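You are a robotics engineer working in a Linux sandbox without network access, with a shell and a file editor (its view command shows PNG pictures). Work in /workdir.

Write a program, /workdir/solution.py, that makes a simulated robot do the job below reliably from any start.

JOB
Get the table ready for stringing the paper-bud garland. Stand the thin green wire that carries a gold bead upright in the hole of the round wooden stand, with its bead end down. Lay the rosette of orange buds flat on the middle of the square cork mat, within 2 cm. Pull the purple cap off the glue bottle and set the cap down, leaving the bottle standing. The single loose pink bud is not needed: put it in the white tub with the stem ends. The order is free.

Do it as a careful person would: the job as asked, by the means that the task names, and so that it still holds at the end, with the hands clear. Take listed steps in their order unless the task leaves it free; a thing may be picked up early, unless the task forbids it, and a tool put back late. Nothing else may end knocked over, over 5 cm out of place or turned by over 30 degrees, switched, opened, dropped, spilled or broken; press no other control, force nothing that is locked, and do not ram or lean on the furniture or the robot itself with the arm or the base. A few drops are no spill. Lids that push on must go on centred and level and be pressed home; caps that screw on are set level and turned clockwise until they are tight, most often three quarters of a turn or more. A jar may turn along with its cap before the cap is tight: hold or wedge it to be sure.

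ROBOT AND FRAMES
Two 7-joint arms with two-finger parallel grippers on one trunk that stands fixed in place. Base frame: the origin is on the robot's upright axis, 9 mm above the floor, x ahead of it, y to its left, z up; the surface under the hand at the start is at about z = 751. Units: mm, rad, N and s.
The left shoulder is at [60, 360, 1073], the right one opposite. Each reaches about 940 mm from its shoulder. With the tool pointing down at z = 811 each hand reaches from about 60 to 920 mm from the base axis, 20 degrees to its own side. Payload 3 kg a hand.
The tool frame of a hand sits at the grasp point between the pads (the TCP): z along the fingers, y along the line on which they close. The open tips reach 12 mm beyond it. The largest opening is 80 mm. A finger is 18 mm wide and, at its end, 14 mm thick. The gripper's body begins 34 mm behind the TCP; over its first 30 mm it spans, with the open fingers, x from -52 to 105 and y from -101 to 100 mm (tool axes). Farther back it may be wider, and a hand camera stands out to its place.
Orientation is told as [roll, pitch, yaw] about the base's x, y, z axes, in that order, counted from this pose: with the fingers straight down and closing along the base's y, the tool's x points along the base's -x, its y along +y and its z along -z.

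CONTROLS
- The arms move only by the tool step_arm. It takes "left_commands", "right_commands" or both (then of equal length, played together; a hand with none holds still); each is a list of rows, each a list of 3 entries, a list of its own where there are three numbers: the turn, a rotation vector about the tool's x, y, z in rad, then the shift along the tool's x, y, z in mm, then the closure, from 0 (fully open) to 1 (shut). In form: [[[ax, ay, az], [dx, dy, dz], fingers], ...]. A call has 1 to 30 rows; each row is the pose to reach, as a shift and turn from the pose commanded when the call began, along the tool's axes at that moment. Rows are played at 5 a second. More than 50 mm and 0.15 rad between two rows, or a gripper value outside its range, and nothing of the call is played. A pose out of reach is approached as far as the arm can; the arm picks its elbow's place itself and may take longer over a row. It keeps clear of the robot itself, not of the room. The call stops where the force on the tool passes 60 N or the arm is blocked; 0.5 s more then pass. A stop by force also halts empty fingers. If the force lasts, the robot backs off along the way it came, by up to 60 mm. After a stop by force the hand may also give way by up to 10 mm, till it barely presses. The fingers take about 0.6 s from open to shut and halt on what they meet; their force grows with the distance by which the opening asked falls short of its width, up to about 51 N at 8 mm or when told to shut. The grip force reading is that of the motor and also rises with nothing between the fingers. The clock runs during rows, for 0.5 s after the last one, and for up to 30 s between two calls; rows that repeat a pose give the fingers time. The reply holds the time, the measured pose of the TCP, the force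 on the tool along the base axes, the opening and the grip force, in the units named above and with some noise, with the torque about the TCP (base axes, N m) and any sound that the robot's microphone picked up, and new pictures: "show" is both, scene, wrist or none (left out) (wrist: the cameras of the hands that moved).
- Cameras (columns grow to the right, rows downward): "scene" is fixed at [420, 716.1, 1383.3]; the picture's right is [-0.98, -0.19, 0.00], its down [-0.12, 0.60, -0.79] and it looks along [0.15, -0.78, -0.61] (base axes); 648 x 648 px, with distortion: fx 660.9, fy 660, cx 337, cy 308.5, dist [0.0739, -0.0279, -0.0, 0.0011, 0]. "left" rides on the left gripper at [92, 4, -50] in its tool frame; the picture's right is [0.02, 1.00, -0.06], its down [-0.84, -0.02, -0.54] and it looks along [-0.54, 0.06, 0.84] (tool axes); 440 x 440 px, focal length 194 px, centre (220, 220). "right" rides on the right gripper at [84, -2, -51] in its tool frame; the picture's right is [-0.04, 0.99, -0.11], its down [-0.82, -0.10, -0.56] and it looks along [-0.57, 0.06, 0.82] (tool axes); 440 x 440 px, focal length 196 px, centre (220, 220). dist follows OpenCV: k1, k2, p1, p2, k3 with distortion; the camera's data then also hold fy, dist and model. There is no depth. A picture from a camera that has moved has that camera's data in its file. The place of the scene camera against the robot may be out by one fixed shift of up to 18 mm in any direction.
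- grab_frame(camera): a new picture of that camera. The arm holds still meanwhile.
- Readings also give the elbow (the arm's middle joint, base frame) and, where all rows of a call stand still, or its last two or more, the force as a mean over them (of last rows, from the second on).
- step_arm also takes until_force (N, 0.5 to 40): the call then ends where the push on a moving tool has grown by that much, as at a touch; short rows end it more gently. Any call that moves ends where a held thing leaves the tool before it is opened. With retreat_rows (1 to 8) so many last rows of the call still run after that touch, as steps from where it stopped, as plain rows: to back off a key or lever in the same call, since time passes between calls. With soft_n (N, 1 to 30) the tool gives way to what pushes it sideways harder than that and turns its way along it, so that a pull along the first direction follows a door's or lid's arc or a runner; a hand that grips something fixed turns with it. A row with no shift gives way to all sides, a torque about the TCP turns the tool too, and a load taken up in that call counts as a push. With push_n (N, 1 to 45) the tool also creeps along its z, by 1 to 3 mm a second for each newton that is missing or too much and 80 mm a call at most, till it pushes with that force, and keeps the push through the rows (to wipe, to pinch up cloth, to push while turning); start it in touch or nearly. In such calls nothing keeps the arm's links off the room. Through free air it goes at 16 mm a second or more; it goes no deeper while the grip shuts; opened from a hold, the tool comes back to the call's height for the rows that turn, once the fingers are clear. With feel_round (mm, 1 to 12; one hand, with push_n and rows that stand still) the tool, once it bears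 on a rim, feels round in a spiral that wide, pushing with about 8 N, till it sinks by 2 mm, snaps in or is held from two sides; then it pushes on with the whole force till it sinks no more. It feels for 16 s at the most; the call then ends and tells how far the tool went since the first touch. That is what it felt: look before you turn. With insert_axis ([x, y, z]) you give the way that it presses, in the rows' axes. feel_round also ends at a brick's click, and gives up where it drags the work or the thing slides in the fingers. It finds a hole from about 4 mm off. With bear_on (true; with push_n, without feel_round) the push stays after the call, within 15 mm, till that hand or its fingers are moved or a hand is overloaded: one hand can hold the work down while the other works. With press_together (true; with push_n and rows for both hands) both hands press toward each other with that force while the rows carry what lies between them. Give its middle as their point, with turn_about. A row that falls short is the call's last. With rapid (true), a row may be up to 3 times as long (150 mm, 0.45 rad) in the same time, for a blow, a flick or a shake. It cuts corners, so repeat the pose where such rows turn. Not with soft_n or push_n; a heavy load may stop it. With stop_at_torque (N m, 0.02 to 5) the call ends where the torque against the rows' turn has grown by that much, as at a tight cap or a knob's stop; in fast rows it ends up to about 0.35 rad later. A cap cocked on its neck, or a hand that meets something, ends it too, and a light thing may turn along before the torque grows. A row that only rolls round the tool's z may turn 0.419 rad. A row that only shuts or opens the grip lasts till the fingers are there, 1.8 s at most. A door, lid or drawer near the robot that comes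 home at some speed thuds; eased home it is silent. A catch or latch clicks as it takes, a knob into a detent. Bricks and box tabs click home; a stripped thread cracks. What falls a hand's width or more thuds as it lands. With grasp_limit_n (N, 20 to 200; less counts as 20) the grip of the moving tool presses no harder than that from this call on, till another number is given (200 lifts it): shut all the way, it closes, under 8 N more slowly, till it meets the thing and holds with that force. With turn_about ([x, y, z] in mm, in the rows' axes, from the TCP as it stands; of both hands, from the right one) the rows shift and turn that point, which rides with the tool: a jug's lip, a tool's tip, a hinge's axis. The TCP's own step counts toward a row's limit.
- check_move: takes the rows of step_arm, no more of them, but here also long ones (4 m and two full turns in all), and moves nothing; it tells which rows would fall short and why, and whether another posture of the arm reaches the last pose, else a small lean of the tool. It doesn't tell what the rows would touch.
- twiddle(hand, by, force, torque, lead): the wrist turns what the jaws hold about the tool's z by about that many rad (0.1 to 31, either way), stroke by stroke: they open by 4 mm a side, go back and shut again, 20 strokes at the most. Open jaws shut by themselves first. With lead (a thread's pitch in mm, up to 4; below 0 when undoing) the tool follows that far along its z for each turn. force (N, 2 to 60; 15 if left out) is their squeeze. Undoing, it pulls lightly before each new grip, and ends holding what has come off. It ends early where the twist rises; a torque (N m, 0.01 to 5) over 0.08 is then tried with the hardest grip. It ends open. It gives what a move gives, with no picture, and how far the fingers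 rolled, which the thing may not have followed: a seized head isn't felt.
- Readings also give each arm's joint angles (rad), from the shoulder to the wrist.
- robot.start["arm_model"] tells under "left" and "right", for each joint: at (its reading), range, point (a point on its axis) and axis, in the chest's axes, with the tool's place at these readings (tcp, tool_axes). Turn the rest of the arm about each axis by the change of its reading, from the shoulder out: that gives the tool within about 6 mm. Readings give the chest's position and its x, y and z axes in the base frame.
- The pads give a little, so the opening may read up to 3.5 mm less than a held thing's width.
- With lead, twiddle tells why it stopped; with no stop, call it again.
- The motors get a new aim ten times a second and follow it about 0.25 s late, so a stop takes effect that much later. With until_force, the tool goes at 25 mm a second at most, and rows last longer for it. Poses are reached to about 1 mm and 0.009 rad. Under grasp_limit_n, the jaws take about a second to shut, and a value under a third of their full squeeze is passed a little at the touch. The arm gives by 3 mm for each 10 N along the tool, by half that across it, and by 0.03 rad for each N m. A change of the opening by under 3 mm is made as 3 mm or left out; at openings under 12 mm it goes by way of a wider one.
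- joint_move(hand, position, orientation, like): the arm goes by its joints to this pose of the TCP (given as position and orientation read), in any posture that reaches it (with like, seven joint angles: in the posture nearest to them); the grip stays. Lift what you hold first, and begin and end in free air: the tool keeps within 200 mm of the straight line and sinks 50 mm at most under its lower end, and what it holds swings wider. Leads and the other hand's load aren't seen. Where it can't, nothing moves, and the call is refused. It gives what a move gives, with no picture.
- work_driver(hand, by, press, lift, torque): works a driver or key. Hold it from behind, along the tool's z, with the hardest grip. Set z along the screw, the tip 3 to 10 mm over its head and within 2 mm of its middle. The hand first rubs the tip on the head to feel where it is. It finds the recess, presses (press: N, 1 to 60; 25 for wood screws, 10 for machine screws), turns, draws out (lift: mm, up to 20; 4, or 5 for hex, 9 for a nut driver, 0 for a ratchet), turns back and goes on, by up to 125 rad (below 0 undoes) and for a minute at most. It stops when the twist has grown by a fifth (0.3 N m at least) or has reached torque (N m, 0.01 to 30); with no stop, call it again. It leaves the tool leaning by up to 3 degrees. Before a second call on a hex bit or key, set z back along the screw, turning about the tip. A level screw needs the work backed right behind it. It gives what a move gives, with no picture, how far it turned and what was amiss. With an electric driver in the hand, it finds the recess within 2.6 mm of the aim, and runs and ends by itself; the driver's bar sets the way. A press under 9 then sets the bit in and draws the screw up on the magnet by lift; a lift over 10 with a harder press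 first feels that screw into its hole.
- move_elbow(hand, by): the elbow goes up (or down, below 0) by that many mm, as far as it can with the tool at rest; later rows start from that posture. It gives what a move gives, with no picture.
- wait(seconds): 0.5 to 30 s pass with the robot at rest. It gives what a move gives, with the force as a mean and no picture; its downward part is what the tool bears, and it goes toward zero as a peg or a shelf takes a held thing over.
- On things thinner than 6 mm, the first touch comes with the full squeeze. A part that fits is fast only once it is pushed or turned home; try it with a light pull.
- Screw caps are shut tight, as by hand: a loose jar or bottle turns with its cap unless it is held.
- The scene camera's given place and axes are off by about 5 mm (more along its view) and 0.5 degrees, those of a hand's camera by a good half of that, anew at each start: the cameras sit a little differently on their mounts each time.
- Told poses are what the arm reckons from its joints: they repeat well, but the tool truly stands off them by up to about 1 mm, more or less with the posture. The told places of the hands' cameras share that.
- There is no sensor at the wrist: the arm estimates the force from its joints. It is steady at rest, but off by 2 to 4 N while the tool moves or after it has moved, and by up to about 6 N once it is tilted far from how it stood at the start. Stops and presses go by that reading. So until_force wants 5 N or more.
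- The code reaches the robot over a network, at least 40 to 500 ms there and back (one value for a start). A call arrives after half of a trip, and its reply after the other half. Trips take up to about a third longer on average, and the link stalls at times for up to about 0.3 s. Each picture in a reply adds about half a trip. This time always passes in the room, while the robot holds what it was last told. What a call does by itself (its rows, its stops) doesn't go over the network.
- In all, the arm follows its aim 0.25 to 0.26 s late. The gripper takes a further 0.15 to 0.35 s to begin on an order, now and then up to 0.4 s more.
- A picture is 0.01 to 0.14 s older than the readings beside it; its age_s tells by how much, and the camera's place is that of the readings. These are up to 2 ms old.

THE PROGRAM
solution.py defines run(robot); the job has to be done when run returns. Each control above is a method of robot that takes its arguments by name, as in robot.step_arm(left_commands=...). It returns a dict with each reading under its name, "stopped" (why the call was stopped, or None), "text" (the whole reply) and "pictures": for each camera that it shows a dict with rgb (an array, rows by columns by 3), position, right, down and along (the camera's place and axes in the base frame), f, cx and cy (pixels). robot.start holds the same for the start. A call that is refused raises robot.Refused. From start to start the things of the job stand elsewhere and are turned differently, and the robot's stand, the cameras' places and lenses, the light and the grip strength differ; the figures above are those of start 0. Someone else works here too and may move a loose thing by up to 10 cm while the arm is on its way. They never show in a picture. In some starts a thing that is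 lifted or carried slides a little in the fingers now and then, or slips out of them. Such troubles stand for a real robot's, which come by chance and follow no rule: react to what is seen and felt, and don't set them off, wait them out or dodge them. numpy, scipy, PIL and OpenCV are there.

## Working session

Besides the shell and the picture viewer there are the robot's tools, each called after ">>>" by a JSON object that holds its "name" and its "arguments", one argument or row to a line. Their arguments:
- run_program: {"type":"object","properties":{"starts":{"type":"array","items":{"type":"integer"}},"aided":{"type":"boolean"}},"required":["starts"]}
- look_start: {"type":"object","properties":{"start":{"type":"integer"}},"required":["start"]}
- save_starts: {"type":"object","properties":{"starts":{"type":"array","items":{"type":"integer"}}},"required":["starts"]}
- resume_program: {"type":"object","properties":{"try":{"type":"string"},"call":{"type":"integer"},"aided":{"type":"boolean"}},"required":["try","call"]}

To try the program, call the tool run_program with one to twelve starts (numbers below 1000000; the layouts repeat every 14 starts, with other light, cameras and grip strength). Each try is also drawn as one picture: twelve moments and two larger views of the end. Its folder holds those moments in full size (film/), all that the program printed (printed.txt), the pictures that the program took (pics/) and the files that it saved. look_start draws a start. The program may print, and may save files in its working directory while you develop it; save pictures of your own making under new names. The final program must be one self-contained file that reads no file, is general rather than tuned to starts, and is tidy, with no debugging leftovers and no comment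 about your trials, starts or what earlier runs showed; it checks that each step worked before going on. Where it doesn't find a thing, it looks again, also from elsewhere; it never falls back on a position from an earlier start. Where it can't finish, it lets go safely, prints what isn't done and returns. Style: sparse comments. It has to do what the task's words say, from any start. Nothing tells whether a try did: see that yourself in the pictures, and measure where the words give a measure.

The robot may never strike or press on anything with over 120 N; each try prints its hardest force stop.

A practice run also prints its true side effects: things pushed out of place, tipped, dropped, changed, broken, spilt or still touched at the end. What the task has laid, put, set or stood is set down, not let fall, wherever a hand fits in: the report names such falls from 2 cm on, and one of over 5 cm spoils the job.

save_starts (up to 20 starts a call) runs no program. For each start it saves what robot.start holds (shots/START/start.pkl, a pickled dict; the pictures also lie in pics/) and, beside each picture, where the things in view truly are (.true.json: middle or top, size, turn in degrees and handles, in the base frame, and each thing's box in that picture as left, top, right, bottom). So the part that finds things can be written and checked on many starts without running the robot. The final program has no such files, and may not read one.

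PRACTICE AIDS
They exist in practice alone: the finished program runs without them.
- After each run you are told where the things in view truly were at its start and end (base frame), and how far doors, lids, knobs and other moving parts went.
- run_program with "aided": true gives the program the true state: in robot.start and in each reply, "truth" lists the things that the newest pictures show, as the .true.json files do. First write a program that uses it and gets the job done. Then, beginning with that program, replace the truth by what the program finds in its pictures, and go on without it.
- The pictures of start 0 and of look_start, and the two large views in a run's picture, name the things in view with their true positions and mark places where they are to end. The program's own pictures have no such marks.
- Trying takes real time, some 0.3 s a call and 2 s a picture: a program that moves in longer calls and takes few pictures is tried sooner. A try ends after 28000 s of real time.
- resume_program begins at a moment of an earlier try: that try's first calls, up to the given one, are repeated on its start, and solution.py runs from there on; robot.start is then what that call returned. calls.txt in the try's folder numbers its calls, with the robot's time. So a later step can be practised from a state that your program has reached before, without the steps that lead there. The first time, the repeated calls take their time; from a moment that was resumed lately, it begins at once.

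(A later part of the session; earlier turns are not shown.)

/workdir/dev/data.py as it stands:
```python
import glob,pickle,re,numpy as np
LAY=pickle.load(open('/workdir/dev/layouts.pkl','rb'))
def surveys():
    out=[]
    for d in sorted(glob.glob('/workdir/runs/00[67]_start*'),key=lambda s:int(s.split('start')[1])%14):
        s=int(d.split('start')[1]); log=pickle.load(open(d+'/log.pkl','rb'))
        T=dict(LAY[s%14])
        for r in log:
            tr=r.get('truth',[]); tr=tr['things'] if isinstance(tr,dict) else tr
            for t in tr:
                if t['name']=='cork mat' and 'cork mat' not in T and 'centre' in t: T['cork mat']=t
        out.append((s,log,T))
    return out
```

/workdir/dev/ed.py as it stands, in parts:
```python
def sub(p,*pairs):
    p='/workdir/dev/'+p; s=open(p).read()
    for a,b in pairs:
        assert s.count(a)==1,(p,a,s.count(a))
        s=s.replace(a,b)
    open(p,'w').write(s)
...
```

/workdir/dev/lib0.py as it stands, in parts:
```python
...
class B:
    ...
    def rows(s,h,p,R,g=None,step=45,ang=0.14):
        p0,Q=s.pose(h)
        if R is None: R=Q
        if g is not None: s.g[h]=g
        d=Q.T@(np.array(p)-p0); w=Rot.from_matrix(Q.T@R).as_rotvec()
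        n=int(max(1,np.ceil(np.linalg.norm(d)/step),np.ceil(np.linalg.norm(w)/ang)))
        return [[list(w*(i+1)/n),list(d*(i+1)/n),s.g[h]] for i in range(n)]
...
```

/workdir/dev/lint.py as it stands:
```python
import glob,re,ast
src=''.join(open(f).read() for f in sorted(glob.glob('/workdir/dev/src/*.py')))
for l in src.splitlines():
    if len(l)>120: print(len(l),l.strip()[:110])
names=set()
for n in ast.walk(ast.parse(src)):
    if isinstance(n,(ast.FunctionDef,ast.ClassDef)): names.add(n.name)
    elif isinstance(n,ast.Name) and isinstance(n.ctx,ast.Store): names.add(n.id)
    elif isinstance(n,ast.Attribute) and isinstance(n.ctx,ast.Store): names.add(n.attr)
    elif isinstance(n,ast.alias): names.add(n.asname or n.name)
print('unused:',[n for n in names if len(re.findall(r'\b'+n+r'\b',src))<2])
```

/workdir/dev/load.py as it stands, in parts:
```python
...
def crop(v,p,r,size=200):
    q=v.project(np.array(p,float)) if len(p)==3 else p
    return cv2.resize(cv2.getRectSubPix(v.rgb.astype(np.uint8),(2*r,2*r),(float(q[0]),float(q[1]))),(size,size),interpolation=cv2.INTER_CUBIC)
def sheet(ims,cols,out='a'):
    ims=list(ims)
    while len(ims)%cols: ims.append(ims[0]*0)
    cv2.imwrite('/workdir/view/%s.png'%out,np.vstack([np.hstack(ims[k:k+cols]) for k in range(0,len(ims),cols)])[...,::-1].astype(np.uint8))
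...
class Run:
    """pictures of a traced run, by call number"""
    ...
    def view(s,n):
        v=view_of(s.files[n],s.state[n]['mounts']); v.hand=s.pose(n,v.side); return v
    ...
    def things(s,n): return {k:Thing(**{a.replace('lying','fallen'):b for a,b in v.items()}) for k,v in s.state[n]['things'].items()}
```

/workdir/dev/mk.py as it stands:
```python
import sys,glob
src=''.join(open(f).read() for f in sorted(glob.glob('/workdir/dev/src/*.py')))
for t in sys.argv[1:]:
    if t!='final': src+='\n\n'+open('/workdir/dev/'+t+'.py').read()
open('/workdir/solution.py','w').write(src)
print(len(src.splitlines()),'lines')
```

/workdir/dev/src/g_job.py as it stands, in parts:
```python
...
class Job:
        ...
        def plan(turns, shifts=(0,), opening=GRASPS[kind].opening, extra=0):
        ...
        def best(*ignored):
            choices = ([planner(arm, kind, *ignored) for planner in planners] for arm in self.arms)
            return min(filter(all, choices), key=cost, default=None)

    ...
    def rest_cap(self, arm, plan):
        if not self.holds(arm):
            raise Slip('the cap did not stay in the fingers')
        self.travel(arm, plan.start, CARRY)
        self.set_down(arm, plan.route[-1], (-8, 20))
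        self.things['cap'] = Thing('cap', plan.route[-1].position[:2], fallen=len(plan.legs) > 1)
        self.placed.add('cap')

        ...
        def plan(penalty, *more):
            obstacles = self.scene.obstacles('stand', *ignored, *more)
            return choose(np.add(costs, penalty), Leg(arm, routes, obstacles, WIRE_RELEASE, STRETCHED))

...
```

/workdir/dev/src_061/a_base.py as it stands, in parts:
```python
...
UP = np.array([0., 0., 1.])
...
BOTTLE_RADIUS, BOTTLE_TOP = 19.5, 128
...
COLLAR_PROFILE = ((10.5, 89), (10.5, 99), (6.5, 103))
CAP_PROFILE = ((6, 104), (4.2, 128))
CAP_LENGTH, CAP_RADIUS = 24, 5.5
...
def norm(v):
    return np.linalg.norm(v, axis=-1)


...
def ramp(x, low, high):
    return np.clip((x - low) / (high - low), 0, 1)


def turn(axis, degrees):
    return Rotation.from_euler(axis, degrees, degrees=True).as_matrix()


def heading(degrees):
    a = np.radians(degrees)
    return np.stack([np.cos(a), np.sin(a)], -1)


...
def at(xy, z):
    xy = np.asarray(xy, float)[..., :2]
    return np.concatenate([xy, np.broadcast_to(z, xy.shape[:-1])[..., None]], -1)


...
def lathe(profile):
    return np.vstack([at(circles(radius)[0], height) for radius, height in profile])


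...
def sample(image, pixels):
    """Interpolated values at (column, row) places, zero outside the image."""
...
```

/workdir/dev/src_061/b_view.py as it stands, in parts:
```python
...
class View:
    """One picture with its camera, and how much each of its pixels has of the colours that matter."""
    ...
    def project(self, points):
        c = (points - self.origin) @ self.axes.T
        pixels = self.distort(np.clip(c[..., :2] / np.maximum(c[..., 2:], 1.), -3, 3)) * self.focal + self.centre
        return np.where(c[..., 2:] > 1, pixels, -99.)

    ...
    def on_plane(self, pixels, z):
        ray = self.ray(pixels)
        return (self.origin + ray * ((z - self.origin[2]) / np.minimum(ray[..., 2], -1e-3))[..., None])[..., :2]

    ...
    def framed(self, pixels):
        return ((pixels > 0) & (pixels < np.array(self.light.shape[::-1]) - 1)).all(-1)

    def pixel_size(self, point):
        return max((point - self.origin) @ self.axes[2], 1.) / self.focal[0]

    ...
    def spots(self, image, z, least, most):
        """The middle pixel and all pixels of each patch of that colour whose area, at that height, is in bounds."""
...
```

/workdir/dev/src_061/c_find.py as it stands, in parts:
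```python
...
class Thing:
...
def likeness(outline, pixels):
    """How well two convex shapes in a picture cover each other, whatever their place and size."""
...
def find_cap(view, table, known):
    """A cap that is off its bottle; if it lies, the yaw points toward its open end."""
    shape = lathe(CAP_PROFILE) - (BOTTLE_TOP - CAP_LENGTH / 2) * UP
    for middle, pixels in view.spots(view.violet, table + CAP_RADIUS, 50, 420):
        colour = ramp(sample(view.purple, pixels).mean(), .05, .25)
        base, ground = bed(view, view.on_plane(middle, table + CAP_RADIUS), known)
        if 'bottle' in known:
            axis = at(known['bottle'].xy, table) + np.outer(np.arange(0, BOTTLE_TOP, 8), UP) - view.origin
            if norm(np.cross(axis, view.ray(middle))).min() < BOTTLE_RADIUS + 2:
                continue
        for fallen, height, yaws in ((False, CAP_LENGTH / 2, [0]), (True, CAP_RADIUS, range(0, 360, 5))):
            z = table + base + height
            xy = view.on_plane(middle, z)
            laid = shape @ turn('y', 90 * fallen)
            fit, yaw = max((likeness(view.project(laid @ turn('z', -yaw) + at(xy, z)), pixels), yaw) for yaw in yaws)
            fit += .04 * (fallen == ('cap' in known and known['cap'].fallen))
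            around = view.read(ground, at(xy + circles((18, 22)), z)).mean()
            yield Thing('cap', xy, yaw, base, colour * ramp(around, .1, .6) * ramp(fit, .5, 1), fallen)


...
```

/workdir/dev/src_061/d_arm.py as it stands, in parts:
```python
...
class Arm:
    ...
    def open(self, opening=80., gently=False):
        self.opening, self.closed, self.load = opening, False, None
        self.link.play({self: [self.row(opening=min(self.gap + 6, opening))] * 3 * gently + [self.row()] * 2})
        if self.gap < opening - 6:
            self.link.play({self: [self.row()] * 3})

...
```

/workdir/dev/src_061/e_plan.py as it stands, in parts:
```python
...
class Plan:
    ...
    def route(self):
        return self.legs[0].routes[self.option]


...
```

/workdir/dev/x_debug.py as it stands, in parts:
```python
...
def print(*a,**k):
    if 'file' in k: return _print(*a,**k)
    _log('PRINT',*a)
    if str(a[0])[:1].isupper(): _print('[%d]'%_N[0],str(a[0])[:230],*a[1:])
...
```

```bash
cd /workdir && cat dev/ev_cap.py; cat dev/load.py; cat dev/offline.py; cat dev/x_debug.py; cat dev/src/b_view.py
```

```text
import sys; sys.path.insert(0,'/workdir/dev')
from load import *
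for tag in sys.argv[1:]:
  for d in sorted(glob.glob('/workdir/runs/'+tag+'*')):
    if not os.path.exists(d+'/state.pkl'): continue
    R=Run(os.path.basename(d)); out=[]
    for n in R.files:
        st=R.state[n]; c,yaw,tilt=st['truth']['cap']; c=np.array(c)
        if c[2]>st['table']+20: continue
        v=R.view(n)
        K=R.things(n); K.pop('cap',None)
        S=[s for s in find_cap(v,st['table'],K) if s.score>.3]
        near=[s for s in S if norm(s.xy-c[:2])<20]; far=[s for s in S if norm(s.xy-c[:2])>=20]
        if not far and not v.framed(v.project(c)): continue
        b=max(near,key=lambda s:s.score,default=None)
        out.append('%d%s:'%(n,'L' if tilt>45 else 'S')+('-' if not b else '%s%d/%d e%.0f'%('L%d '%b.yaw if b.lying else 'S',100*b.score,100*min(s.score for s in near),norm(b.xy-c[:2])))+(' FAR%d'%(100*max(s.score for s in far)) if far else ''))
    print(os.path.basename(d),' | '.join(out[:9]+[o for o in out[9:] if 'FAR' in o or 'S:L' in o]))
import sys,glob,types; sys.path.insert(0,'/workdir/dev')
from data import *
def build():
    return ''.join(open(f).read() for f in sorted(glob.glob('/workdir/dev/src/*.py')))
_m=types.ModuleType('sol'); sys.modules['sol']=_m
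exec(compile(build(),'/workdir/solution.py','exec'),_m.__dict__)
globals().update({k:v for k,v in _m.__dict__.items() if not k.startswith('__')})
sol=_m
import json,os
np.set_printoptions(precision=2,suppress=True,linewidth=170)
def picture(path):
    d=json.load(open(path[:-4]+'.json')); d['rgb']=cv2.imread(path)[...,::-1].copy(); return d
def view_of(path,mounts=None):
    side='left' if 'left' in os.path.basename(path) else 'right'
    v=View(picture(path),side,np.zeros(6) if mounts is None else np.array(mounts[side]),None); v.name=os.path.basename(path)[:-4]; return v
def run_dir(tag): return sorted(glob.glob('/workdir/runs/'+tag))[0]
def views_of(tag,mounts=None):
    return [view_of(f,mounts) for f in sorted(glob.glob(run_dir(tag)+'/pics/*.png')) if 'scene' not in f and '/000_' not in f]
def crop(v,p,r,size=200):
    q=v.project(np.array(p,float)) if len(p)==3 else p
    return cv2.resize(cv2.getRectSubPix(v.rgb.astype(np.uint8),(2*r,2*r),(float(q[0]),float(q[1]))),(size,size),interpolation=cv2.INTER_CUBIC)
def sheet(ims,cols,out='a'):
    ims=list(ims)
    while len(ims)%cols: ims.append(ims[0]*0)
    cv2.imwrite('/workdir/view/%s.png'%out,np.vstack([np.hstack(ims[k:k+cols]) for k in range(0,len(ims),cols)])[...,::-1].astype(np.uint8))
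import pickle as _pk
class Run:
    """pictures of a traced run, by call number"""
    def __init__(s,tag):
        s.dir=run_dir(tag); s.state=_pk.load(open(s.dir+'/state.pkl','rb'))
        files=sorted(f for f in glob.glob(s.dir+'/pics/*.png') if '/000_' not in f)
        s.files=dict(zip(sorted(s.state),files))
    def view(s,n):
        v=view_of(s.files[n],s.state[n]['mounts']); v.hand=s.pose(n,v.side); return v
    def pose(s,n,side):
        r=s.state[n]['readings']
        return Pose(np.array(r[side+'_position']),Rotation.from_euler('xyz',r[side+'_orientation']).as_matrix()@FINGERS_DOWN)
    def things(s,n): return {k:Thing(**{a.replace('lying','fallen'):b for a,b in v.items()}) for k,v in s.state[n]['things'].items()}
import sys; sys.path.insert(0,'/workdir/dev')
from load import *
import pickle,os
F={'cork mat':'mat','white tub':'tub','wire stand':'stand','glue bottle':'bottle','bud rosette':'rosette','dyed paper bud':'bud','garland wire':'wire'}
def things_of(T):
    out={}
    for n,k in F.items():
        t=T[n]; c=np.array(t['centre'][:2]); yaw=t['yaw']
        if k=='wire': yaw+=90; c=c+43*heading(yaw)
        if k=='bud': c=c-11*heading(yaw)
        out[k]=Thing(k,c,yaw)
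    return out
def _grounds():
    f='/workdir/dev/grounds.pkl'
    if not os.path.exists(f):
        out={}
        for s,log,T in surveys():
            V=[View(p,c,np.zeros(6)) for r in log for c,p in r['pictures'].items() if c!='scene']
            out[s%14]=(T,Ground(V,T['white tub']['foot_top_z'][0],things_of(T).values()).__dict__)
        pickle.dump(out,open(f,'wb'))
    return pickle.load(open(f,'rb'))
G=_grounds()
for _T,_g in G.values(): _g['fans']=[Thing('fan',xy) for xy in _g.get('fans',[])]
def job(lay):
    T,g=G[lay]
    class Rb: start=pickle.load(open('/workdir/shots/%d/start.pkl'%lay,'rb'))
    j=Job(Rb); sc=j.scene; sc.table=T['white tub']['foot_top_z'][0]; sc.ground=Ground.__new__(Ground); sc.ground.__dict__.update(g)
    sc.things.update(things_of(T))
    for a in j.arms:
        P=sc.station(a,*PARKED); Rb.start[a.side+'_joint angles']=a.chain.solve(P,HOME_JOINTS); Rb.start[a.side+'_position']=P.position
    Rb.start['left_orientation']=Rb.start['right_orientation']=[0,0,0]
    for a in j.arms: a.parked_neighbour=cKDTree(j.other(a).outline())
    return j
def show(p): return '   -  ' if not p else '%s%5.0f'%(p.arm.side[0],p.cost)
if __name__=='__main__':
    for lay in range(14):
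        j=job(lay); out=[]
        for k in('bud','rosette'): out+=[k[:3]]+[show(j.grasp_plan(a,k)) for a in j.arms]
        out+=['mat']+[show(j.laying_plan(a,'mat','rosette')) for a in j.arms]
        j.things['rosette'].xy=j.things['mat'].xy
        out+=['wire']+[show(j.slant_plan(a,'wire')) for a in j.arms]+['nb']+[show(j.slant_plan(a,'wire','bottle')) for a in j.arms]
        out+=['thr']+[show(j.threading_plan(a,'wire')) for a in j.arms]+['nb']+[show(j.threading_plan(a,'wire','bottle')) for a in j.arms]
        out+=['cap',show(j.uncapping_plan([j.things['bottle'].xy],[0]))]
        print('%2d'%lay,*out)
def job_at(tag,call):
    import zlib
    R=Run(tag); st=R.state[max(n for n in R.state if n<=call)]; j=job(int(tag.split('start')[1])%14); sc=j.scene
    g=pickle.load(open(R.dir+'/ground.pkl','rb')); sc.ground.__dict__.update(pickle.loads(zlib.decompress(g[max(n for n in g if n<=call)])))
    sc.ground.heights=sc.ground.heights.clip(0,CLUTTER_HEIGHT); sc.ground.fans=sc.ground.find_fans()
    sc.table=st['table']; sc.things.clear(); sc.things.update({k:Thing(**{a.replace('lying','fallen'):b for a,b in v.items()}) for k,v in st['things'].items()}); sc.placed.update(st['placed'])
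    j.link.readings=dict(j.link.readings,**st['readings'])
    return j
import time as _time, pickle as _pickle, traceback as _tb
np.set_printoptions(precision=1, suppress=True, linewidth=200)
_LOG=open('trace.txt','w',buffering=1); _N=[0]; _T0=_time.time(); _JOB=[]; _PICS={}
def _log(*a): print('[%3d %5.0f]'%(_N[0],_time.time()-_T0),*a,file=_LOG)
_print=print
def print(*a,**k):
    if 'file' in k: return _print(*a,**k)
    _log('PRINT',*a)
    if str(a[0])[:1].isupper(): _print('[%d]'%_N[0],str(a[0])[:230],*a[1:])
_NAMES={'cork mat':'mat','white tub':'tub','wire stand':'stand','glue bottle':'bottle','dyed paper bud':'bud','garland wire':'wire','glue cap':'cap'}
class _Robot:
    def __init__(s,r): s.r=r; s.start=r.start; s.Refused=r.Refused; s.truth={}
    def note(s,rep):
        T=rep.get('truth') or []; T=T['things'] if isinstance(T,dict) else T
        for t in T:
            if t['name'] in _NAMES and 'centre' in t and 'size' in t:
                k=_NAMES[t['name']]; v=(t['centre'],t['yaw'],t['tilt'])
                if s.truth.get(k)!=v:
                    held=''
                    for a in (_JOB[0].arms if _JOB else []):
                        if a.load and a.load.kind==k and a.side+'_position' in rep:
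                            P=Pose(np.array(rep[a.side+'_position']),Rotation.from_euler('xyz',rep[a.side+'_orientation']).as_matrix()@FINGERS_DOWN)
                            held='inhand %s'%P.local(np.array(v[0]))
                    _log('   truth',k,*v,held); s.truth[k]=v
    def __getattr__(s,name):
        def call(**k):
            _N[0]+=1
            try: rep=getattr(s.r,name)(**k)
            except s.Refused as e: _log('REFUSED',name,np.array(k.get('like',0)),str(e)[:300]); raise
            if name=='step_arm':
                for h in('left','right'):
                    if h+'_commands' in k:
                        heard=[l for l in rep['text'].splitlines() if 'heard' in l]
                        _log(h[0],len(k[h+'_commands']),{a:b for a,b in k.items() if 'commands' not in a} or '',np.array(rep[h+'_position']),'gap',rep[h+'_finger_gap'],rep[h+'_grasp_force'],'F',np.array(rep[h+'_contact_force']),'q',np.array(rep[h+'_joint angles']),'TOUCH' if 'as much as was' in (rep['stopped'] or '') else (rep['stopped'] or ''),*heard)
            elif name=='joint_move':
                h=k['hand']; dq=abs(np.array(k['like'])-rep[h+'_joint angles']).max()
                _log(h[0],0,'JM' if dq<.4 else 'JM-OFF %s'%tuple([np.round(k['like'],1).tolist()]),'%.2f'%dq,np.array(rep[h+'_position']),'gap',rep[h+'_finger_gap'],rep[h+'_grasp_force'],'q',np.array(rep[h+'_joint angles']),rep['stopped'] or '')
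            else:
                _log(name,k,rep.get('stopped') or '')
                if _JOB and name=='grab_frame': 
                    j=_JOB[0]; _PICS[_N[0]]=dict(placed=set(j.placed),mounts=dict(j.scene.mounts),table=j.table,things={a:replace(b,view=None).__dict__ for a,b in j.things.items()},readings={a:b for a,b in j.link.readings.items() if a not in('pictures','truth','text')},truth=dict(s.truth))
            s.note(rep)
            if name!='step_arm' and _N[0] in _PICS: _PICS[_N[0]]['truth']=dict(s.truth)
            return rep
        return call
def _trace(cls,names,show=lambda r:''):
    for n in names:
        def wrap(f,n=n):
            def g(self,*a,**k):
                t=_time.time(); _a=[x.side if isinstance(x,Arm) else x for x in a if isinstance(x,(str,Arm))]
                if show is None: _log('>>',n,*_a)
                r=f(self,*a,**k)
                if show: _log('  <',n,*_a,show(r),'(%.1fs)'%(_time.time()-t))
                return r
            return g
        setattr(cls,n,wrap(getattr(cls,n)))
_trace(Job,['transfer','uncap','stand_wire','return_bottle','carry_bottle','recover','survey','pull_cap','fetch_cap','move_bottle_aside','draw_stand_nearer','lay_wire_anew'],None)
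_trace(Job,[n for n in dir(Job) if n.endswith('_plan')],lambda p:p and (p.arm.side,round(float(p.cost),1),p.option,p.start.round(1).tolist()))
_trace(Job,['touch_down','holds'],lambda r:r if r is None else round(float(r),1))
_trace(Job,['collar_in_picture'],lambda r:r)
_trace(Scene,['locate'],lambda t:t and (t.xy.round(1).tolist(),round(float(t.yaw),1),t.base,round(float(t.score),2))+('lying',)*t.fallen)
_GROUNDS={}; _gi=Ground.__init__
def _ground_init(self,*a):
    import zlib
    _gi(self,*a); _GROUNDS[_N[0]]=zlib.compress(_pickle.dumps(dict(self.__dict__,fans=[])),1); _log('  < fan',[t.xy for t in self.fans])
Ground.__init__=_ground_init
_fh=find_hole
def find_hole(*a):
    r=_fh(*a); _log('  < hole',r); return r
def run(robot):
    r=_Robot(robot); r.note(robot.start); j=Job(r); _JOB.append(j)
    try: j.do()
    finally:
        _log('table',j.table,j.scene.mounts); _pickle.dump(_PICS,open('state.pkl','wb')); _pickle.dump(_GROUNDS,open('ground.pkl','wb'))


# ---------------------------------------------------------------- pictures

class View:
    """One picture with its camera, and how much each of its pixels has of the colours that matter."""

    def __init__(self, picture, side, mount, hand):
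        self.side, self.hand = side, hand
        self.rgb = picture['rgb'].astype(np.float32)
        self.told = np.array([picture[k] for k in ('position', 'right', 'down', 'along')], float)
        self.remount(mount)
        self.focal = np.array([picture['f'], picture.get('fy', picture['f'])], float)
        self.centre = np.array([picture['cx'], picture['cy']], float) - 0.5
        self.dist = np.array(picture.get('dist', np.zeros(5)), float)
        self.light = self.rgb.mean(2)
        r, g, b = cv2.split(self.rgb / (self.rgb.max(2, keepdims=True) + 10))
        self.blue = ramp(b - r, .3, .55) * ramp(g - r, .03, .15) * ramp(b - g, -.02, .08)
        self.solid = 1 - self.blue
        self.warm = ramp(r - b, .08, .25) * ramp(g - b, -.04, .04) * ramp(r - g, -.06, .02)
        self.purple = ramp(np.minimum(r, b) - g, .03, .14) * ramp(b - r, 0, .1) * ramp(b - g, .2, .35)
        self.violet = ramp(r - g, -.05, .04) * ramp(b - r, 0, .1) * ramp(b - g, .2, .35)
        self.pink = ramp(r - g, .06, .2) * ramp(b - g, -.08, .02) * ramp(b - r, .35, .15)
        self.green = ramp(g - r, .04, .16) * ramp(g - b, -.16, .02)
        self.gold = ramp(r - b, -.3, 0)
        self.pale = ramp(np.minimum(np.minimum(r, g), b), .45, .6)

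    def remount(self, mount):
        """Corrects the camera's told pose by a shift and a turn in its own axes."""
        self.origin = self.told[0] + mount[:3] @ self.told[1:]
        self.axes = Rotation.from_rotvec(mount[3:]).as_matrix() @ self.told[1:]

    def distort(self, n):
        if not self.dist.any():
            return n
        k1, k2, p1, p2, k3 = self.dist
        x, y = n[..., 0], n[..., 1]
        r = np.minimum(x * x + y * y, 1.)
        tangent = np.stack([2 * p1 * x * y + p2 * (r + 2 * x * x), p1 * (r + 2 * y * y) + 2 * p2 * x * y], -1)
        return n * (1 + r * (k1 + r * (k2 + r * k3)))[..., None] + tangent

    def project(self, points):
        c = (points - self.origin) @ self.axes.T
        pixels = self.distort(np.clip(c[..., :2] / np.maximum(c[..., 2:], 1.), -3, 3)) * self.focal + self.centre
        return np.where(c[..., 2:] > 1, pixels, -99.)

    def ray(self, pixels):
        n = goal = (np.asarray(pixels, float) - self.centre) / self.focal
        for _ in range(4 * self.dist.any()):
            n = n + goal - self.distort(n)
        return unit(at(n, 1.) @ self.axes)

    def on_plane(self, pixels, z):
        ray = self.ray(pixels)
        return (self.origin + ray * ((z - self.origin[2]) / np.minimum(ray[..., 2], -1e-3))[..., None])[..., :2]

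    def read(self, image, points):
        return sample(image, self.project(points))

    def framed(self, pixels):
        return ((pixels > 0) & (pixels < np.array(self.light.shape[::-1]) - 1)).all(-1)

    def pixel_size(self, point):
        return max((point - self.origin) @ self.axes[2], 1.) / self.focal[0]

    def cloth(self):
        """What is blue, without the open hand, which mirrors that colour."""
        eye, rays = self.hand.local(self.origin), self.ray(np.indices(self.blue.shape[::-1]).T) @ self.hand.axes
        _, y, z = cv2.split(eye - rays * eye[0] / np.minimum(rays[..., :1], -1e-3))
        return self.blue * ((z > 18) | (z > -18) & ((abs(y) < 33) | (abs(y) > 82 - z)))

    def spots(self, image, z, least, most):
        """The middle pixel and all pixels of each patch of that colour whose area, at that height, is in bounds."""
        for pixels in blobs(image > .4, 2):
            weights = image[pixels[:, 1], pixels[:, 0]]
            middle = np.average(pixels, 0, weights)
            point = at(self.on_plane(middle, z), z)
            area = weights.sum() * self.pixel_size(point) ** 2 * (self.ray(middle) @ self.axes[2])
            if 200 < norm(point[:2]) < 1100 and least < area < most:
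                yield middle, pixels

    def islands(self, z, least, most):
        """Middles of the things on the blue cloth whose half width is within the bounds."""
        cover = cv2.medianBlur((self.read(self.blue, at(GRID.xy, z)) < .5).astype(np.uint8), 3)
        width = cv2.distanceTransform(cover, cv2.DIST_L2, 5) * GRID.step
        peaks = (width >= cv2.dilate(width, disc(4)) - 2) & (width > least) & (width < most)
        return [GRID.corner + GRID.step * cells.mean(0) for cells in blobs(peaks)]

    def edges(self, points, image, reach, count=56):
        """Looks for the edge of a colour round the outline of a convex body: normals, distances, how clean."""
        hull = cv2.convexHull(self.project(points).astype(np.float32))[:, 0].astype(float)
        sides = np.roll(hull, -1, 0) - hull
        run = np.r_[0, np.cumsum(norm(sides))]
        marks = (np.arange(count) + .5) * run[-1] / count
        k = np.clip(np.searchsorted(run, marks) - 1, 0, len(hull) - 1)
        outline = hull[k] + unit(sides[k]) * (marks - run[k])[:, None]
        normals = unit(sides[k])[:, ::-1] * [1, -1]
        pixels = outline[:, None] + normals[:, None] * np.linspace(-reach, reach, 15)[:, None]
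        values = sample(image, pixels)
        clean = (values[:, :2].mean(1) - values[:, -2:].mean(1) > .6) & self.framed(pixels).all(1)
        return normals, (outline * normals).sum(1) + (values.mean(1) - .5) * 2 * reach * 15 / 14, clean

    def fit(self, parts, xy, z, yaw=None, reaches=(14, 8, 4, 3)):
        """Fits convex parts, each with its colour, to the picture: place, yaw and the share of outline matched."""
        def placed(points, guess):
            return points @ turn('z', guess[2]).T + at(guess[:2], z)

        def misfit(guess):
            return np.concatenate([(self.project(placed(points, guess)) @ normals.T).max(0) + guess[3] - distances
                                   for (points, _), (normals, distances, _) in zip(parts, found)])

        guess = np.array([*xy, yaw or 0., 0.])
        size = self.pixel_size(at(xy, z))
        for reach in reaches:
            found = [self.edges(placed(points, guess), image, max(2.5, min(reach, np.ptp(points[:, 0]) / 3) / size))
                     for points, image in parts]
            clean = np.concatenate([part[2] for part in found])
            if clean.mean() < .2:
                return guess[:2], guess[2], 0.
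            stiffness = np.array([.02, .02, 9. if yaw is None else .02, 1.5])
            start = guess * [1, 1, 1, 0]
            guess = least_squares(lambda g: np.r_[misfit(g)[clean], (g - start) * stiffness], guess,
                                  loss='soft_l1', f_scale=.7, max_nfev=6).x
        matched = clean & (abs(misfit(guess)) < 1 + .8 / size)
        return guess[:2], guess[2], matched.mean() * ramp(abs(guess[3]), 2.5 + 2 / size, 1.2 + 1.5 / size)
```

```bash
cd /workdir && cat > dev/ev_dir.py <<'E'
import sys; sys.path.insert(0,'/workdir/dev')
from load import *
import pickle
shape = lathe(CAP_PROFILE) - (BOTTLE_TOP - CAP_LENGTH / 2) * UP
cases={}
for d in sorted(glob.glob('/workdir/runs/*')):
    if not os.path.exists(d+'/state.pkl'): continue
    try: R=Run(os.path.basename(d))
    except Exception as e: continue
    for n in R.files:
        st=R.state[n]
        if 'cap' not in st.get('truth',{}): continue
        c,yaw,tilt=st['truth']['cap']; c=np.array(c)
        if c[2]>st['table']+14 or not 60<tilt<120: continue
        try: v=R.view(n)
        except Exception: continue
        if not v.framed(v.project(c)): continue
        cases.setdefault((os.path.basename(d),round(c[0]/8),round(c[1]/8),round(yaw/20)),[]).append((n,c,yaw,tilt))
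pickle.dump(cases,open('/workdir/dev/capcases.pkl','wb'))
for k,v in cases.items(): print(k,len(v),v[0])
E
python dev/ev_dir.py
```

```text
('030_start0', 73, -55, -7) 7 (122, array([ 583., -441.,  756.]), -143.0, 92)
('030_start0', 65, -37, 9) 47 (150, array([ 520., -299.,  756.]), 177.0, 92)
('030_start7', 84, -32, 5) 25 (103, array([ 669., -252.,  771.]), 104.0, 93)
('045_start7', 84, -32, 5) 5 (10, array([ 669., -252.,  771.]), 104.0, 93)
('045_start7', 77, -38, 7) 5 (33, array([ 617., -302.,  771.]), 133.0, 93)
('045_start7', 80, -31, 2) 5 (58, array([ 642., -251.,  771.]), 47.0, 93)
('045_start7', 77, -35, 7) 5 (81, array([ 619., -281.,  771.]), 139.0, 93)
('046_start104', 59, -25, 1) 5 (122, array([ 471., -202.,  760.]), 13.0, 93)
('046_start104', 58, -25, 2) 9 (151, array([ 464., -201.,  760.]), 36.0, 93)
('046_start104', 58, -25, -3) 5 (197, array([ 461., -201.,  760.]), -53.0, 93)
('046_start109', 59, -20, 5) 5 (114, array([ 471., -164.,  765.]), 92.0, 93)
('046_start109', 59, -21, 5) 5 (145, array([ 471., -165.,  765.]), 91.0, 93)
('046_start109', 59, -22, 6) 4 (171, array([ 474., -175.,  766.]), 111.0, 92)
('046_start110', 68, -18, -7) 7 (121, array([ 540., -143.,  766.]), -136.0, 92)
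('046_start110', 66, -17, 5) 7 (145, array([ 527., -135.,  766.]), 109.0, 92)
('046_start110', 64, -20, 8) 6 (176, array([ 512., -157.,  766.]), 156.0, 92)
('046_start110', 57, -14, -9) 5 (205, array([ 456., -113.,  766.]), -174.0, 92)
('061_start118', 90, -29, 0) 85 (193, array([ 718., -230.,  760.]), 8.0, 92)
('062_start118', 90, -29, 0) 51 (2, array([ 718., -230.,  760.]), 8.0, 92)
('062_start118', 58, -30, 0) 40 (188, array([ 461., -240.,  760.]), 5.0, 92)
```

```bash
cd /workdir && cat > dev/ev_dir2.py <<'E'
import sys; sys.path.insert(0,'/workdir/dev')
from load import *
import pickle
cases=pickle.load(open('/workdir/dev/capcases.pkl','rb'))
shape = lathe(CAP_PROFILE) - (BOTTLE_TOP - CAP_LENGTH / 2) * UP
ims=[]
for key,L in cases.items():
    R=Run(key[0]); out=[]; best=None
    for n,c,yaw,tilt in L[:14]:
        st=R.state[n]; v=R.view(n); K=R.things(n); K.pop('cap',None)
        S=[s for s in find_cap(v,st['table'],K) if s.fallen and norm(s.xy-c[:2])<15 and s.score>.3]
        if not S: continue
        s=S[0]; ps=v.pixel_size(c)
        out.append('%d:%d(%.1f)'%(n,(s.yaw-yaw)%360,ps))
        if best is None or ps<best[0]: best=(ps,v,c,yaw,n)
    print(key[0],L[0][2],' '.join(out))
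    if best:
        ps,v,c,yaw,n=best; r=int(22/ps); im=crop(v,c,r,200).copy(); q=(v.project(c+at(heading(yaw+90)*18,0.))-v.project(c))*100/r+100
        cv2.circle(im,tuple(int(a) for a in q),4,(255,255,0),-1); cv2.putText(im,'%s %d'%(key[0][:3]+key[0][9:],n),(2,12),0,.4,(255,255,255)); ims.append(im)
sheet(ims,5)
E
python dev/ev_dir2.py
```

```text
030_start0 -143.0 122:93(1.8) 125:93(1.5) 129:93(1.1) 131:93(0.7) 133:93(1.3) 135:93(0.6) 137:93(1.3)
030_start0 177.0 150:93(1.1) 154:93(1.7) 157:93(1.4) 175:93(1.7) 178:93(1.4) 250:93(1.7) 253:93(1.4) 257:93(1.7) 260:93(1.4) 262:93(2.5) 263:93(1.3) 266:93(1.7) 270:88(1.7) 273:93(1.6)
030_start7 104.0 103:261(2.3) 106:261(2.1) 110:266(1.2) 112:266(0.8) 114:266(0.6) 125:266(2.3) 128:261(2.1) 132:266(1.2) 134:266(0.8) 136:266(0.6) 147:261(2.3) 150:261(2.1) 154:266(1.2) 156:266(0.8)
045_start7 104.0 10:261(2.3) 13:261(2.1) 17:266(1.2) 19:266(0.8) 21:266(0.6)
045_start7 133.0 33:267(1.2) 37:267(2.2) 40:272(1.9) 44:272(1.2) 46:272(0.8)
045_start7 47.0 58:273(2.3) 61:268(2.0) 65:273(1.2) 67:273(0.8) 69:273(0.6)
045_start7 139.0 81:271(1.2) 85:271(2.2) 88:271(1.9) 92:271(1.2) 94:266(0.8)
046_start104 13.0 123:267(1.9) 131:267(1.2) 133:267(0.8) 135:272(0.7)
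046_start104 36.0 152:269(1.9) 159:269(1.2) 161:269(1.0) 173:269(1.8) 174:269(1.9) 181:274(1.1) 183:274(0.7) 185:274(0.6)
046_start104 -53.0 197:273(1.1) 201:273(1.8) 202:273(1.9) 210:273(1.1) 212:268(0.7)
046_start109 92.0 114:93(1.7) 115:88(1.6) 122:88(1.0) 124:93(0.7) 126:88(0.5)
046_start109 91.0 145:94(1.7) 146:89(1.6) 153:89(1.0) 155:89(0.7) 157:89(0.5)
046_start109 111.0 171:264(1.7) 172:264(1.6) 179:264(1.0) 181:264(0.7)
046_start110 -136.0 121:91(2.0) 122:91(1.8) 124:91(1.9) 125:91(1.5) 129:96(1.1) 131:96(0.7) 133:96(0.6)
046_start110 109.0 145:266(1.1) 148:261(2.0) 149:266(1.8) 151:266(1.8) 152:266(1.5) 156:266(1.2) 158:266(0.8)
046_start110 156.0 176:274(2.0) 177:274(1.7) 179:279(1.8) 180:284(1.4) 184:274(1.0) 186:274(0.7)
046_start110 -174.0 205:94(1.9) 206:94(1.7) 208:94(1.7) 213:94(1.2) 215:94(0.8)
061_start118 8.0 193:247(2.3) 194:82(2.2) 196:87(2.1) 197:87(2.3) 204:87(1.2) 206:87(0.8) 208:87(0.7) 221:247(2.3) 222:82(2.2) 224:92(2.1) 225:87(2.3) 232:87(1.3) 234:87(0.8) 236:87(0.7)
062_start118 8.0 2:242(2.3) 3:87(2.2) 5:92(2.1) 6:267(2.3) 13:87(1.3) 15:82(0.8) 17:257(0.7) 21:87(1.3) 24:87(1.3) 26:87(0.8) 28:262(0.7) 32:87(1.2) 39:247(2.3) 40:77(2.2)
062_start118 5.0 188:85(2.0) 191:90(1.7) 197:85(1.1) 199:265(0.7) 207:85(2.0) 210:90(1.7) 216:85(1.1) 218:265(0.7) 226:85(2.0) 229:85(1.7) 235:265(1.1) 242:90(2.0) 245:90(1.7)
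```

View /workdir/view/a.png

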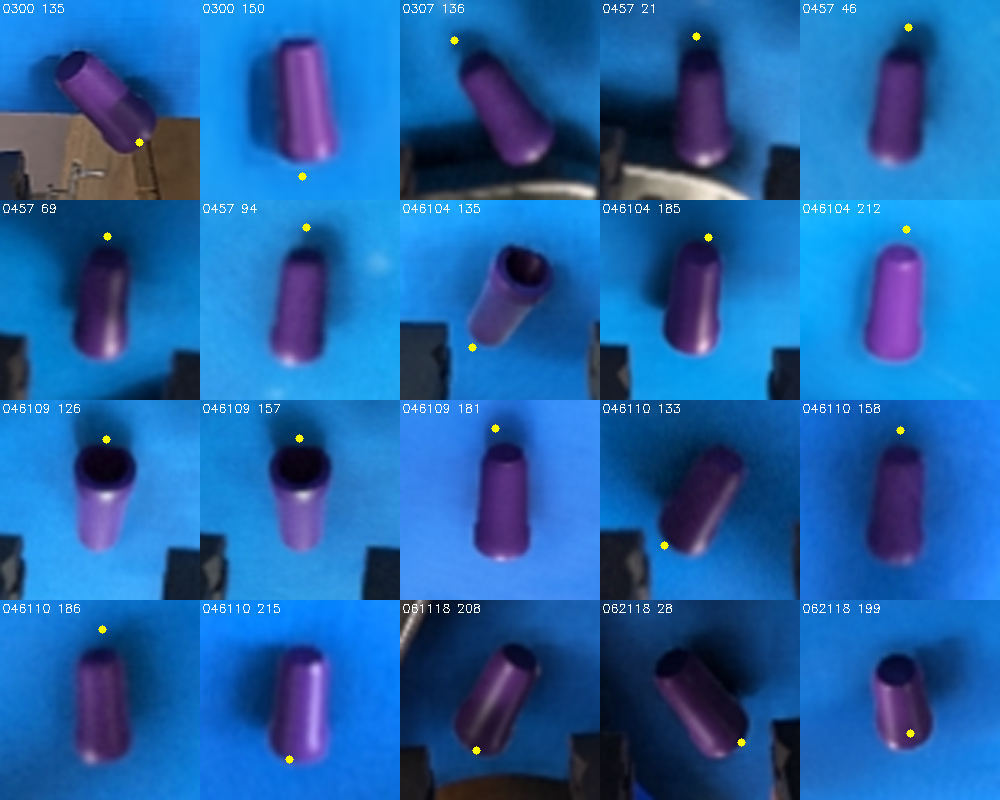

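```bash
cd /workdir && cat > dev/ev_dir3.py <<'E'
import sys; sys.path.insert(0,'/workdir/dev')
from load import *
import pickle
cases=pickle.load(open('/workdir/dev/capcases.pkl','rb'))
P2=((6.2,104),(6.2,107),(5.6,107.1),(4.2,128))
shapes = [lathe(p) - (BOTTLE_TOP - CAP_LENGTH / 2) * UP for p in (CAP_PROFILE,P2)]
res={}
for key,L in cases.items():
    R=Run(key[0]); rows=[]
    for n,c,yaw,tilt in L[:16]:
        st=R.state[n]; v=R.view(n)
        r, g, b = cv2.split(v.rgb / (v.rgb.max(2, keepdims=True) + 10))
        masks={'old':v.violet,'solid':v.solid*ramp(b-r,0,.1)*ramp(b-g,.2,.35),'w15':ramp(r-g,-.2,-.08)*ramp(b-r,0,.1)*ramp(b-g,.2,.35),'w15b':ramp(r-g,-.2,-.08)*ramp(b-r,-.05,.05)*ramp(b-g,.1,.25),
          'w25':ramp(r-g,-.3,-.15)*ramp(b-r,0,.1)*ramp(b-g,.2,.35)}
        row={}
        for name,m in masks.items():
            sp=[(mid,px) for mid,px in v.spots(m,c[2],50,520) if norm(v.on_plane(mid,c[2])-c[:2])<12]
            if not sp: continue
            mid,px=sp[0]; xy=v.on_plane(mid,c[2])
            for k,shape in enumerate(shapes):
                laid=shape@turn('y',90)
                f=[max(likeness(v.project(laid@turn('z',-(yaw+a+d))+at(xy,c[2])),px) for d in range(-20,21,5)) for a in (90,270)]
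                row[name,k]=(f[0]-f[1],max(f),v.pixel_size(c))
        rows.append(row)
    sign=np.sign(sum(r['old',0][0] for r in rows if ('old',0) in r))
    for r in rows:
        for k,x in r.items(): res.setdefault(k,[]).append((x[0]*sign,x[1],x[2],'118' in key[0]))
for k,x in res.items():
    x=np.array(x); near=x[:,2]<1.35
    print(k,len(x),'wrong near %d far %d'%((x[near,0]<0).sum(),(x[~near,0]<0).sum()),'margin near',np.percentile(x[near,0],[0,5,50]).round(3).tolist(),'far',np.percentile(x[~near,0],[0,5,50]).round(3).tolist(),'fit',np.percentile(x[:,1],[0,5,50]).round(3).tolist())
E
python dev/ev_dir3.py
```

```text
('old', 0) 162 wrong near 5 far 8 margin near [-0.017, -0.001, 0.061] far [-0.063, -0.037, 0.048] fit [0.674, 0.886, 0.937]
('old', 1) 162 wrong near 2 far 8 margin near [-0.01, 0.008, 0.07] far [-0.068, -0.039, 0.056] fit [0.692, 0.893, 0.946]
('solid', 0) 162 wrong near 7 far 7 margin near [-0.016, -0.002, 0.04] far [-0.101, -0.022, 0.037] fit [0.667, 0.866, 0.928]
('solid', 1) 162 wrong near 1 far 7 margin near [-0.012, 0.005, 0.056] far [-0.098, -0.03, 0.047] fit [0.684, 0.879, 0.941]
('w15', 0) 162 wrong near 10 far 7 margin near [-0.012, -0.006, 0.034] far [-0.102, -0.011, 0.035] fit [0.651, 0.858, 0.92]
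('w15', 1) 162 wrong near 4 far 6 margin near [-0.011, 0.0, 0.051] far [-0.106, -0.019, 0.046] fit [0.668, 0.876, 0.935]
('w15b', 0) 159 wrong near 11 far 5 margin near [-0.012, -0.006, 0.033] far [-0.036, -0.006, 0.033] fit [0.723, 0.845, 0.919]
('w15b', 1) 159 wrong near 4 far 5 margin near [-0.011, -0.0, 0.047] far [-0.04, -0.011, 0.046] fit [0.74, 0.863, 0.934]
('w25', 0) 156 wrong near 15 far 6 margin near [-0.024, -0.009, 0.019] far [-0.097, -0.014, 0.022] fit [0.52, 0.79, 0.903]
('w25', 1) 156 wrong near 10 far 7 margin near [-0.028, -0.01, 0.035] far [-0.104, -0.021, 0.034] fit [0.535, 0.809, 0.921]
```

```bash
cd /workdir && cat > dev/ev_dir4.py <<'E'
import sys; sys.path.insert(0,'/workdir/dev')
from load import *
import pickle,random
f='/workdir/dev/cappix.pkl'
if not os.path.exists(f):
    cases=pickle.load(open('/workdir/dev/capcases.pkl','rb'))
    items=[(key,x) for key,L in cases.items() for x in (L[:16] if '062' not in key[0] else L[:40])]
    for d in sorted(glob.glob('/workdir/runs/05[4-9]*'))+sorted(glob.glob('/workdir/runs/06[01]*')):
        if not os.path.exists(d+'/state.pkl'): continue
        R=Run(os.path.basename(d)); L=[]
        for n in R.files:
            st=R.state[n]
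            if 'cap' not in st['truth']: continue
            c,yaw,tilt=st['truth']['cap']; c=np.array(c)
            if c[2]<st['table']+20 and tilt<10: L.append(((os.path.basename(d),'S'),(n,c,yaw,tilt)))
        random.seed(1); items+=random.sample(L,min(len(L),5))
    out=[]; Rs={}
    for key,(n,c,yaw,tilt) in items:
        R=Rs.get(key[0]) or Rs.setdefault(key[0],Run(key[0])); v=R.view(n)
        if not v.framed(v.project(c)): continue
        r, g, b = cv2.split(v.rgb / (v.rgb.max(2, keepdims=True) + 10))
        masks={'old':v.violet,'solid':v.solid*ramp(b-r,0,.1)*ramp(b-g,.2,.35),'mid':ramp(r-g,-.12,0)*ramp(b-r,0,.1)*ramp(b-g,.2,.35)}
        row={}
        for name,m in masks.items():
            sp=[(mid,px) for mid,px in v.spots(m,c[2],50,520) if norm(v.on_plane(mid,c[2])-c[:2])<12]
            if sp: row[name]=sp[0]
        for a in ('rgb light blue solid warm purple violet pink green gold pale').split(): delattr(v,a)
        v.hand=None
        if len(row)==3: out.append((key,n,c,yaw,tilt,v.__dict__,row))
    pickle.dump(out,open(f,'wb'))
D=pickle.load(open(f,'rb'))
profs={'old':CAP_PROFILE,'P2':((6.2,104),(6.2,107),(4.2,128)),'P3':((6.5,104),(6.5,108),(4.2,128)),'P4':((6.8,104),(6.8,108),(4.2,128))}
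signs={}
for pn,p in profs.items():
  shape=lathe(p) - (BOTTLE_TOP - CAP_LENGTH / 2) * UP; laid=shape@turn('y',90)
  for name in ('old','mid','solid'):
    res=[]
    for key,n,c,yaw,tilt,vd,row in D:
        v=View.__new__(View); v.__dict__=vd; mid,px=row[name]; lying=tilt>45
        zt=c[2]-(5.5 if lying else 12)
        xy=v.on_plane(mid,zt+12); S=likeness(v.project(shape+at(xy,zt+12)),px)
        xy=v.on_plane(mid,zt+5.5)
        if lying: f=[max(likeness(v.project(laid@turn('z',-(yaw+a+d))+at(xy,zt+5.5)),px) for d in range(-20,21,5)) for a in (90,270)]
        else: f=[max(likeness(v.project(laid@turn('z',-d)+at(xy,zt+5.5)),px) for d in range(0,360,10))]*2
        res.append((f[0]-f[1],max(f)-S,v.pixel_size(c),lying,key))
    if not signs:
        for x in res: signs[x[4]]=signs.get(x[4],0)+x[0]
    x=np.array([(a*np.sign(signs[k]),b,c,d) for a,b,c,d,k in res]); near=x[:,2]<1.35; L=x[:,3]>0
    pc=lambda a:np.percentile(a,[0,5,50]).round(3).tolist()
    print(pn,name,'dir near',pc(x[L&near,0]),'far',pc(x[L&~near,0]),'| lying margin',pc(x[L,1]),'standing margin',pc(-x[~L,1]),(~L).sum())
E
python dev/ev_dir4.py
```

```text
old old dir near [-0.076, -0.008, 0.052] far [-0.063, -0.031, 0.046] | lying margin [-0.048, 0.006, 0.184] standing margin [-0.015, -0.003, 0.053] 28
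old mid dir near [-0.074, -0.01, 0.042] far [-0.08, -0.025, 0.039] | lying margin [-0.06, 0.001, 0.181] standing margin [-0.004, 0.0, 0.105] 28
old solid dir near [-0.07, -0.007, 0.036] far [-0.101, -0.024, 0.036] | lying margin [-0.059, -0.004, 0.168] standing margin [-0.044, -0.028, 0.09] 28
P2 old dir near [-0.066, -0.001, 0.067] far [-0.068, -0.037, 0.055] | lying margin [-0.04, 0.009, 0.189] standing margin [-0.028, -0.005, 0.054] 28
P2 mid dir near [-0.076, -0.003, 0.057] far [-0.073, -0.033, 0.053] | lying margin [-0.035, 0.008, 0.182] standing margin [0.0, 0.004, 0.085] 28
P2 solid dir near [-0.074, -0.002, 0.05] far [-0.098, -0.033, 0.047] | lying margin [-0.053, 0.008, 0.175] standing margin [-0.039, -0.014, 0.07] 28
P3 old dir near [-0.057, 0.007, 0.07] far [-0.073, -0.043, 0.057] | lying margin [-0.039, 0.015, 0.192] standing margin [-0.048, -0.006, 0.055] 28
P3 mid dir near [-0.074, 0.006, 0.064] far [-0.067, -0.041, 0.056] | lying margin [-0.026, 0.01, 0.185] standing margin [0.001, 0.007, 0.066] 28
P3 solid dir near [-0.075, 0.008, 0.058] far [-0.09, -0.037, 0.053] | lying margin [-0.052, 0.011, 0.18] standing margin [-0.033, -0.007, 0.06] 28
P4 old dir near [-0.052, 0.014, 0.069] far [-0.077, -0.049, 0.058] | lying margin [-0.038, 0.016, 0.192] standing margin [-0.058, -0.022, 0.056] 28
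P4 mid dir near [-0.07, 0.013, 0.064] far [-0.071, -0.047, 0.058] | lying margin [-0.026, 0.011, 0.182] standing margin [0.001, 0.008, 0.052] 28
P4 solid dir near [-0.071, 0.015, 0.063] far [-0.084, -0.041, 0.058] | lying margin [-0.051, 0.013, 0.184] standing margin [-0.029, -0.003, 0.059] 28
```

```bash
cd /workdir/dev && python - <<'E'
from ed import *
sub('src/a_base.py',("CAP_PROFILE = ((6, 104), (4.2, 128))","CAP_PROFILE = ((6.5, 104), (6.5, 108), (4.2, 128))"))
sub('src/c_find.py',
('''    shape = lathe(CAP_PROFILE) - (BOTTLE_TOP - CAP_LENGTH / 2) * UP
    for middle''','''    shape = lathe(CAP_PROFILE) - (BOTTLE_TOP - CAP_LENGTH / 2) * UP
    last = known.get('cap', Thing('cap', np.zeros(2)))
    for middle'''),
('''            fit, yaw = max((likeness(view.project(laid @ turn('z', -yaw) + at(xy, z)), pixels), yaw) for yaw in yaws)
            fit += .04 * (fallen == ('cap' in known and known['cap'].fallen))
''','''            fit, yaw = max((likeness(view.project(laid @ turn('z', -yaw) + at(xy, z)), pixels)
                            + .015 * fallen * last.fallen * last.score * heading(yaw - last.yaw)[0], yaw)
                           for yaw in yaws)
            fit += .04 * (fallen == last.fallen)
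'''))
sub('src/g_job.py',
("Thing('cap', plan.route[-1].position[:2], fallen=len(plan.legs) > 1)","Thing('cap', plan.route[-1].position[:2], score=0, fallen=len(plan.legs) > 1)"))
E
cd /workdir && python dev/mkres.py 061_start118 191 t_cap && python dev/lint.py
```

```text
2098 lines
unused: ['__getitem__']
```

>>> {"name": "resume_program", "arguments": {
  "try": "061_start118",
  "call": 191,
  "aided": true
}}

```text
start 118: the program ran to its end; ended at 638 s after 200 calls; force stops 0; side effects: none; picture: runs/063_start118/film.png
truly, at the start (base frame, mm): garland wire middle [397.0, 49.0, 759.0], turned -74.0 degrees; wire stand middle [686.0, -168.0, 769.0], turned -90.0 degrees; bud rosette middle [448.0, -36.0, 759.0], turned -100.0 degrees; cork mat top [620.0, -48.0, 761.0], turned -107.0 degrees; glue bottle middle [704.0, -327.0, 817.0], turned -87.0 degrees; dyed paper bud middle [526.0, 229.0, 757.0], turned -129.0 degrees; white tub middle [651.0, 140.0, 771.0], turned -83.0 degrees; glue cap middle [704.0, -327.0, 870.0], turned -87.0 degrees; medium-stemmed paper bud middle [687.0, 300.0, 762.0], turned 61.0 degrees; awl middle [644.0, -368.0, 762.0], turned -92.0 degrees; long-stemmed paper bud middle [707.0, 284.0, 762.0], turned -13.0 degrees; short-stemmed paper bud middle [731.0, 247.0, 763.0], turned -107.0 degrees; cork mat middle [620.0, -48.0, 758.0], turned -104.0 degrees; printed card disc middle [730.0, 103.0, 755.0], turned -76.0 degrees; printed card disc middle [771.0, 142.0, 755.0], turned -56.0 degrees; printed card disc middle [758.0, 103.0, 755.0], turned -88.0 degrees
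truly, at the end (base frame, mm): garland wire middle [686.0, -168.0, 829.0], turned 0.0 degrees; wire stand middle [686.0, -168.0, 769.0], turned -90.0 degrees; bud rosette middle [620.0, -49.0, 765.0], turned -89.0 degrees; cork mat top [620.0, -48.0, 761.0], turned -107.0 degrees; glue bottle middle [704.0, -329.0, 817.0], turned -89.0 degrees; dyed paper bud middle [637.0, 132.0, 758.0], turned -143.0 degrees; white tub middle [651.0, 140.0, 771.0], turned -83.0 degrees; steel dish middle [589.0, 504.0, 769.0], turned -88.0 degrees; glue cap middle [477.0, -260.0, 767.0], turned -5.0 degrees; printed card strip middle [609.0, 655.0, 755.0], turned -84.0 degrees; awl middle [643.0, -368.0, 762.0], turned -91.0 degrees; punch button middle [734.0, 584.0, 799.0], slid to -0.0 (shut 0.0, open 8.0)
truly, parts that move: punch button slides from 0 (shut) to 8 (open) mm: -0 at the start, -0 to -0 on the way, -0 at the end; thread drawer slides from 0 (shut) to 300 (open) mm: 0 at the start, 0 to 0 on the way, 0 at the end; desk fan vanes turns from 0 (shut) to 180 (open) degrees: 0 at the start, 0 to 0 on the way, 0 at the end; desk fan speed dial turns from 0 (shut) to 120 (open) degrees: 0 at the start, 0 to 0 on the way, 0 at the end
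[20] Could not pull the cap off and set it down: the fingers did not get down beside the cap.
[200] The table is ready.
```

```bash
cd /workdir && python dev/mk.py final && python dev/lint.py && python dev/fake.py 0 14 | tail -16; grep -c "" solution.py; grep -n "open(\|truth\|pickle" solution.py | grep -v "\.open(\|def open"
```

```text
2022 lines
unused: ['__getitem__']
0 OK 14s 228 calls 67 hops {'stand': 30, 'bottle': 1}
1 OK 10s 179 calls 47 hops {'bottle': 1}
2 OK 13s 217 calls 66 hops {'stand': 22, 'bottle': 1}
3 OK 6s 128 calls 41 hops {}
4 OK 8s 168 calls 58 hops {'stand': 23}
5 OK 6s 129 calls 42 hops {}
6 OK 9s 188 calls 50 hops {'bottle': 1}
7 OK 6s 130 calls 43 hops {}
8 OK 6s 136 calls 49 hops {}
9 OK 6s 131 calls 44 hops {}
10 OK 5s 125 calls 38 hops {}
11 OK 6s 131 calls 44 hops {}
12 OK 9s 181 calls 49 hops {'bottle': 1}
13 OK 10s 187 calls 59 hops {}
2022
```

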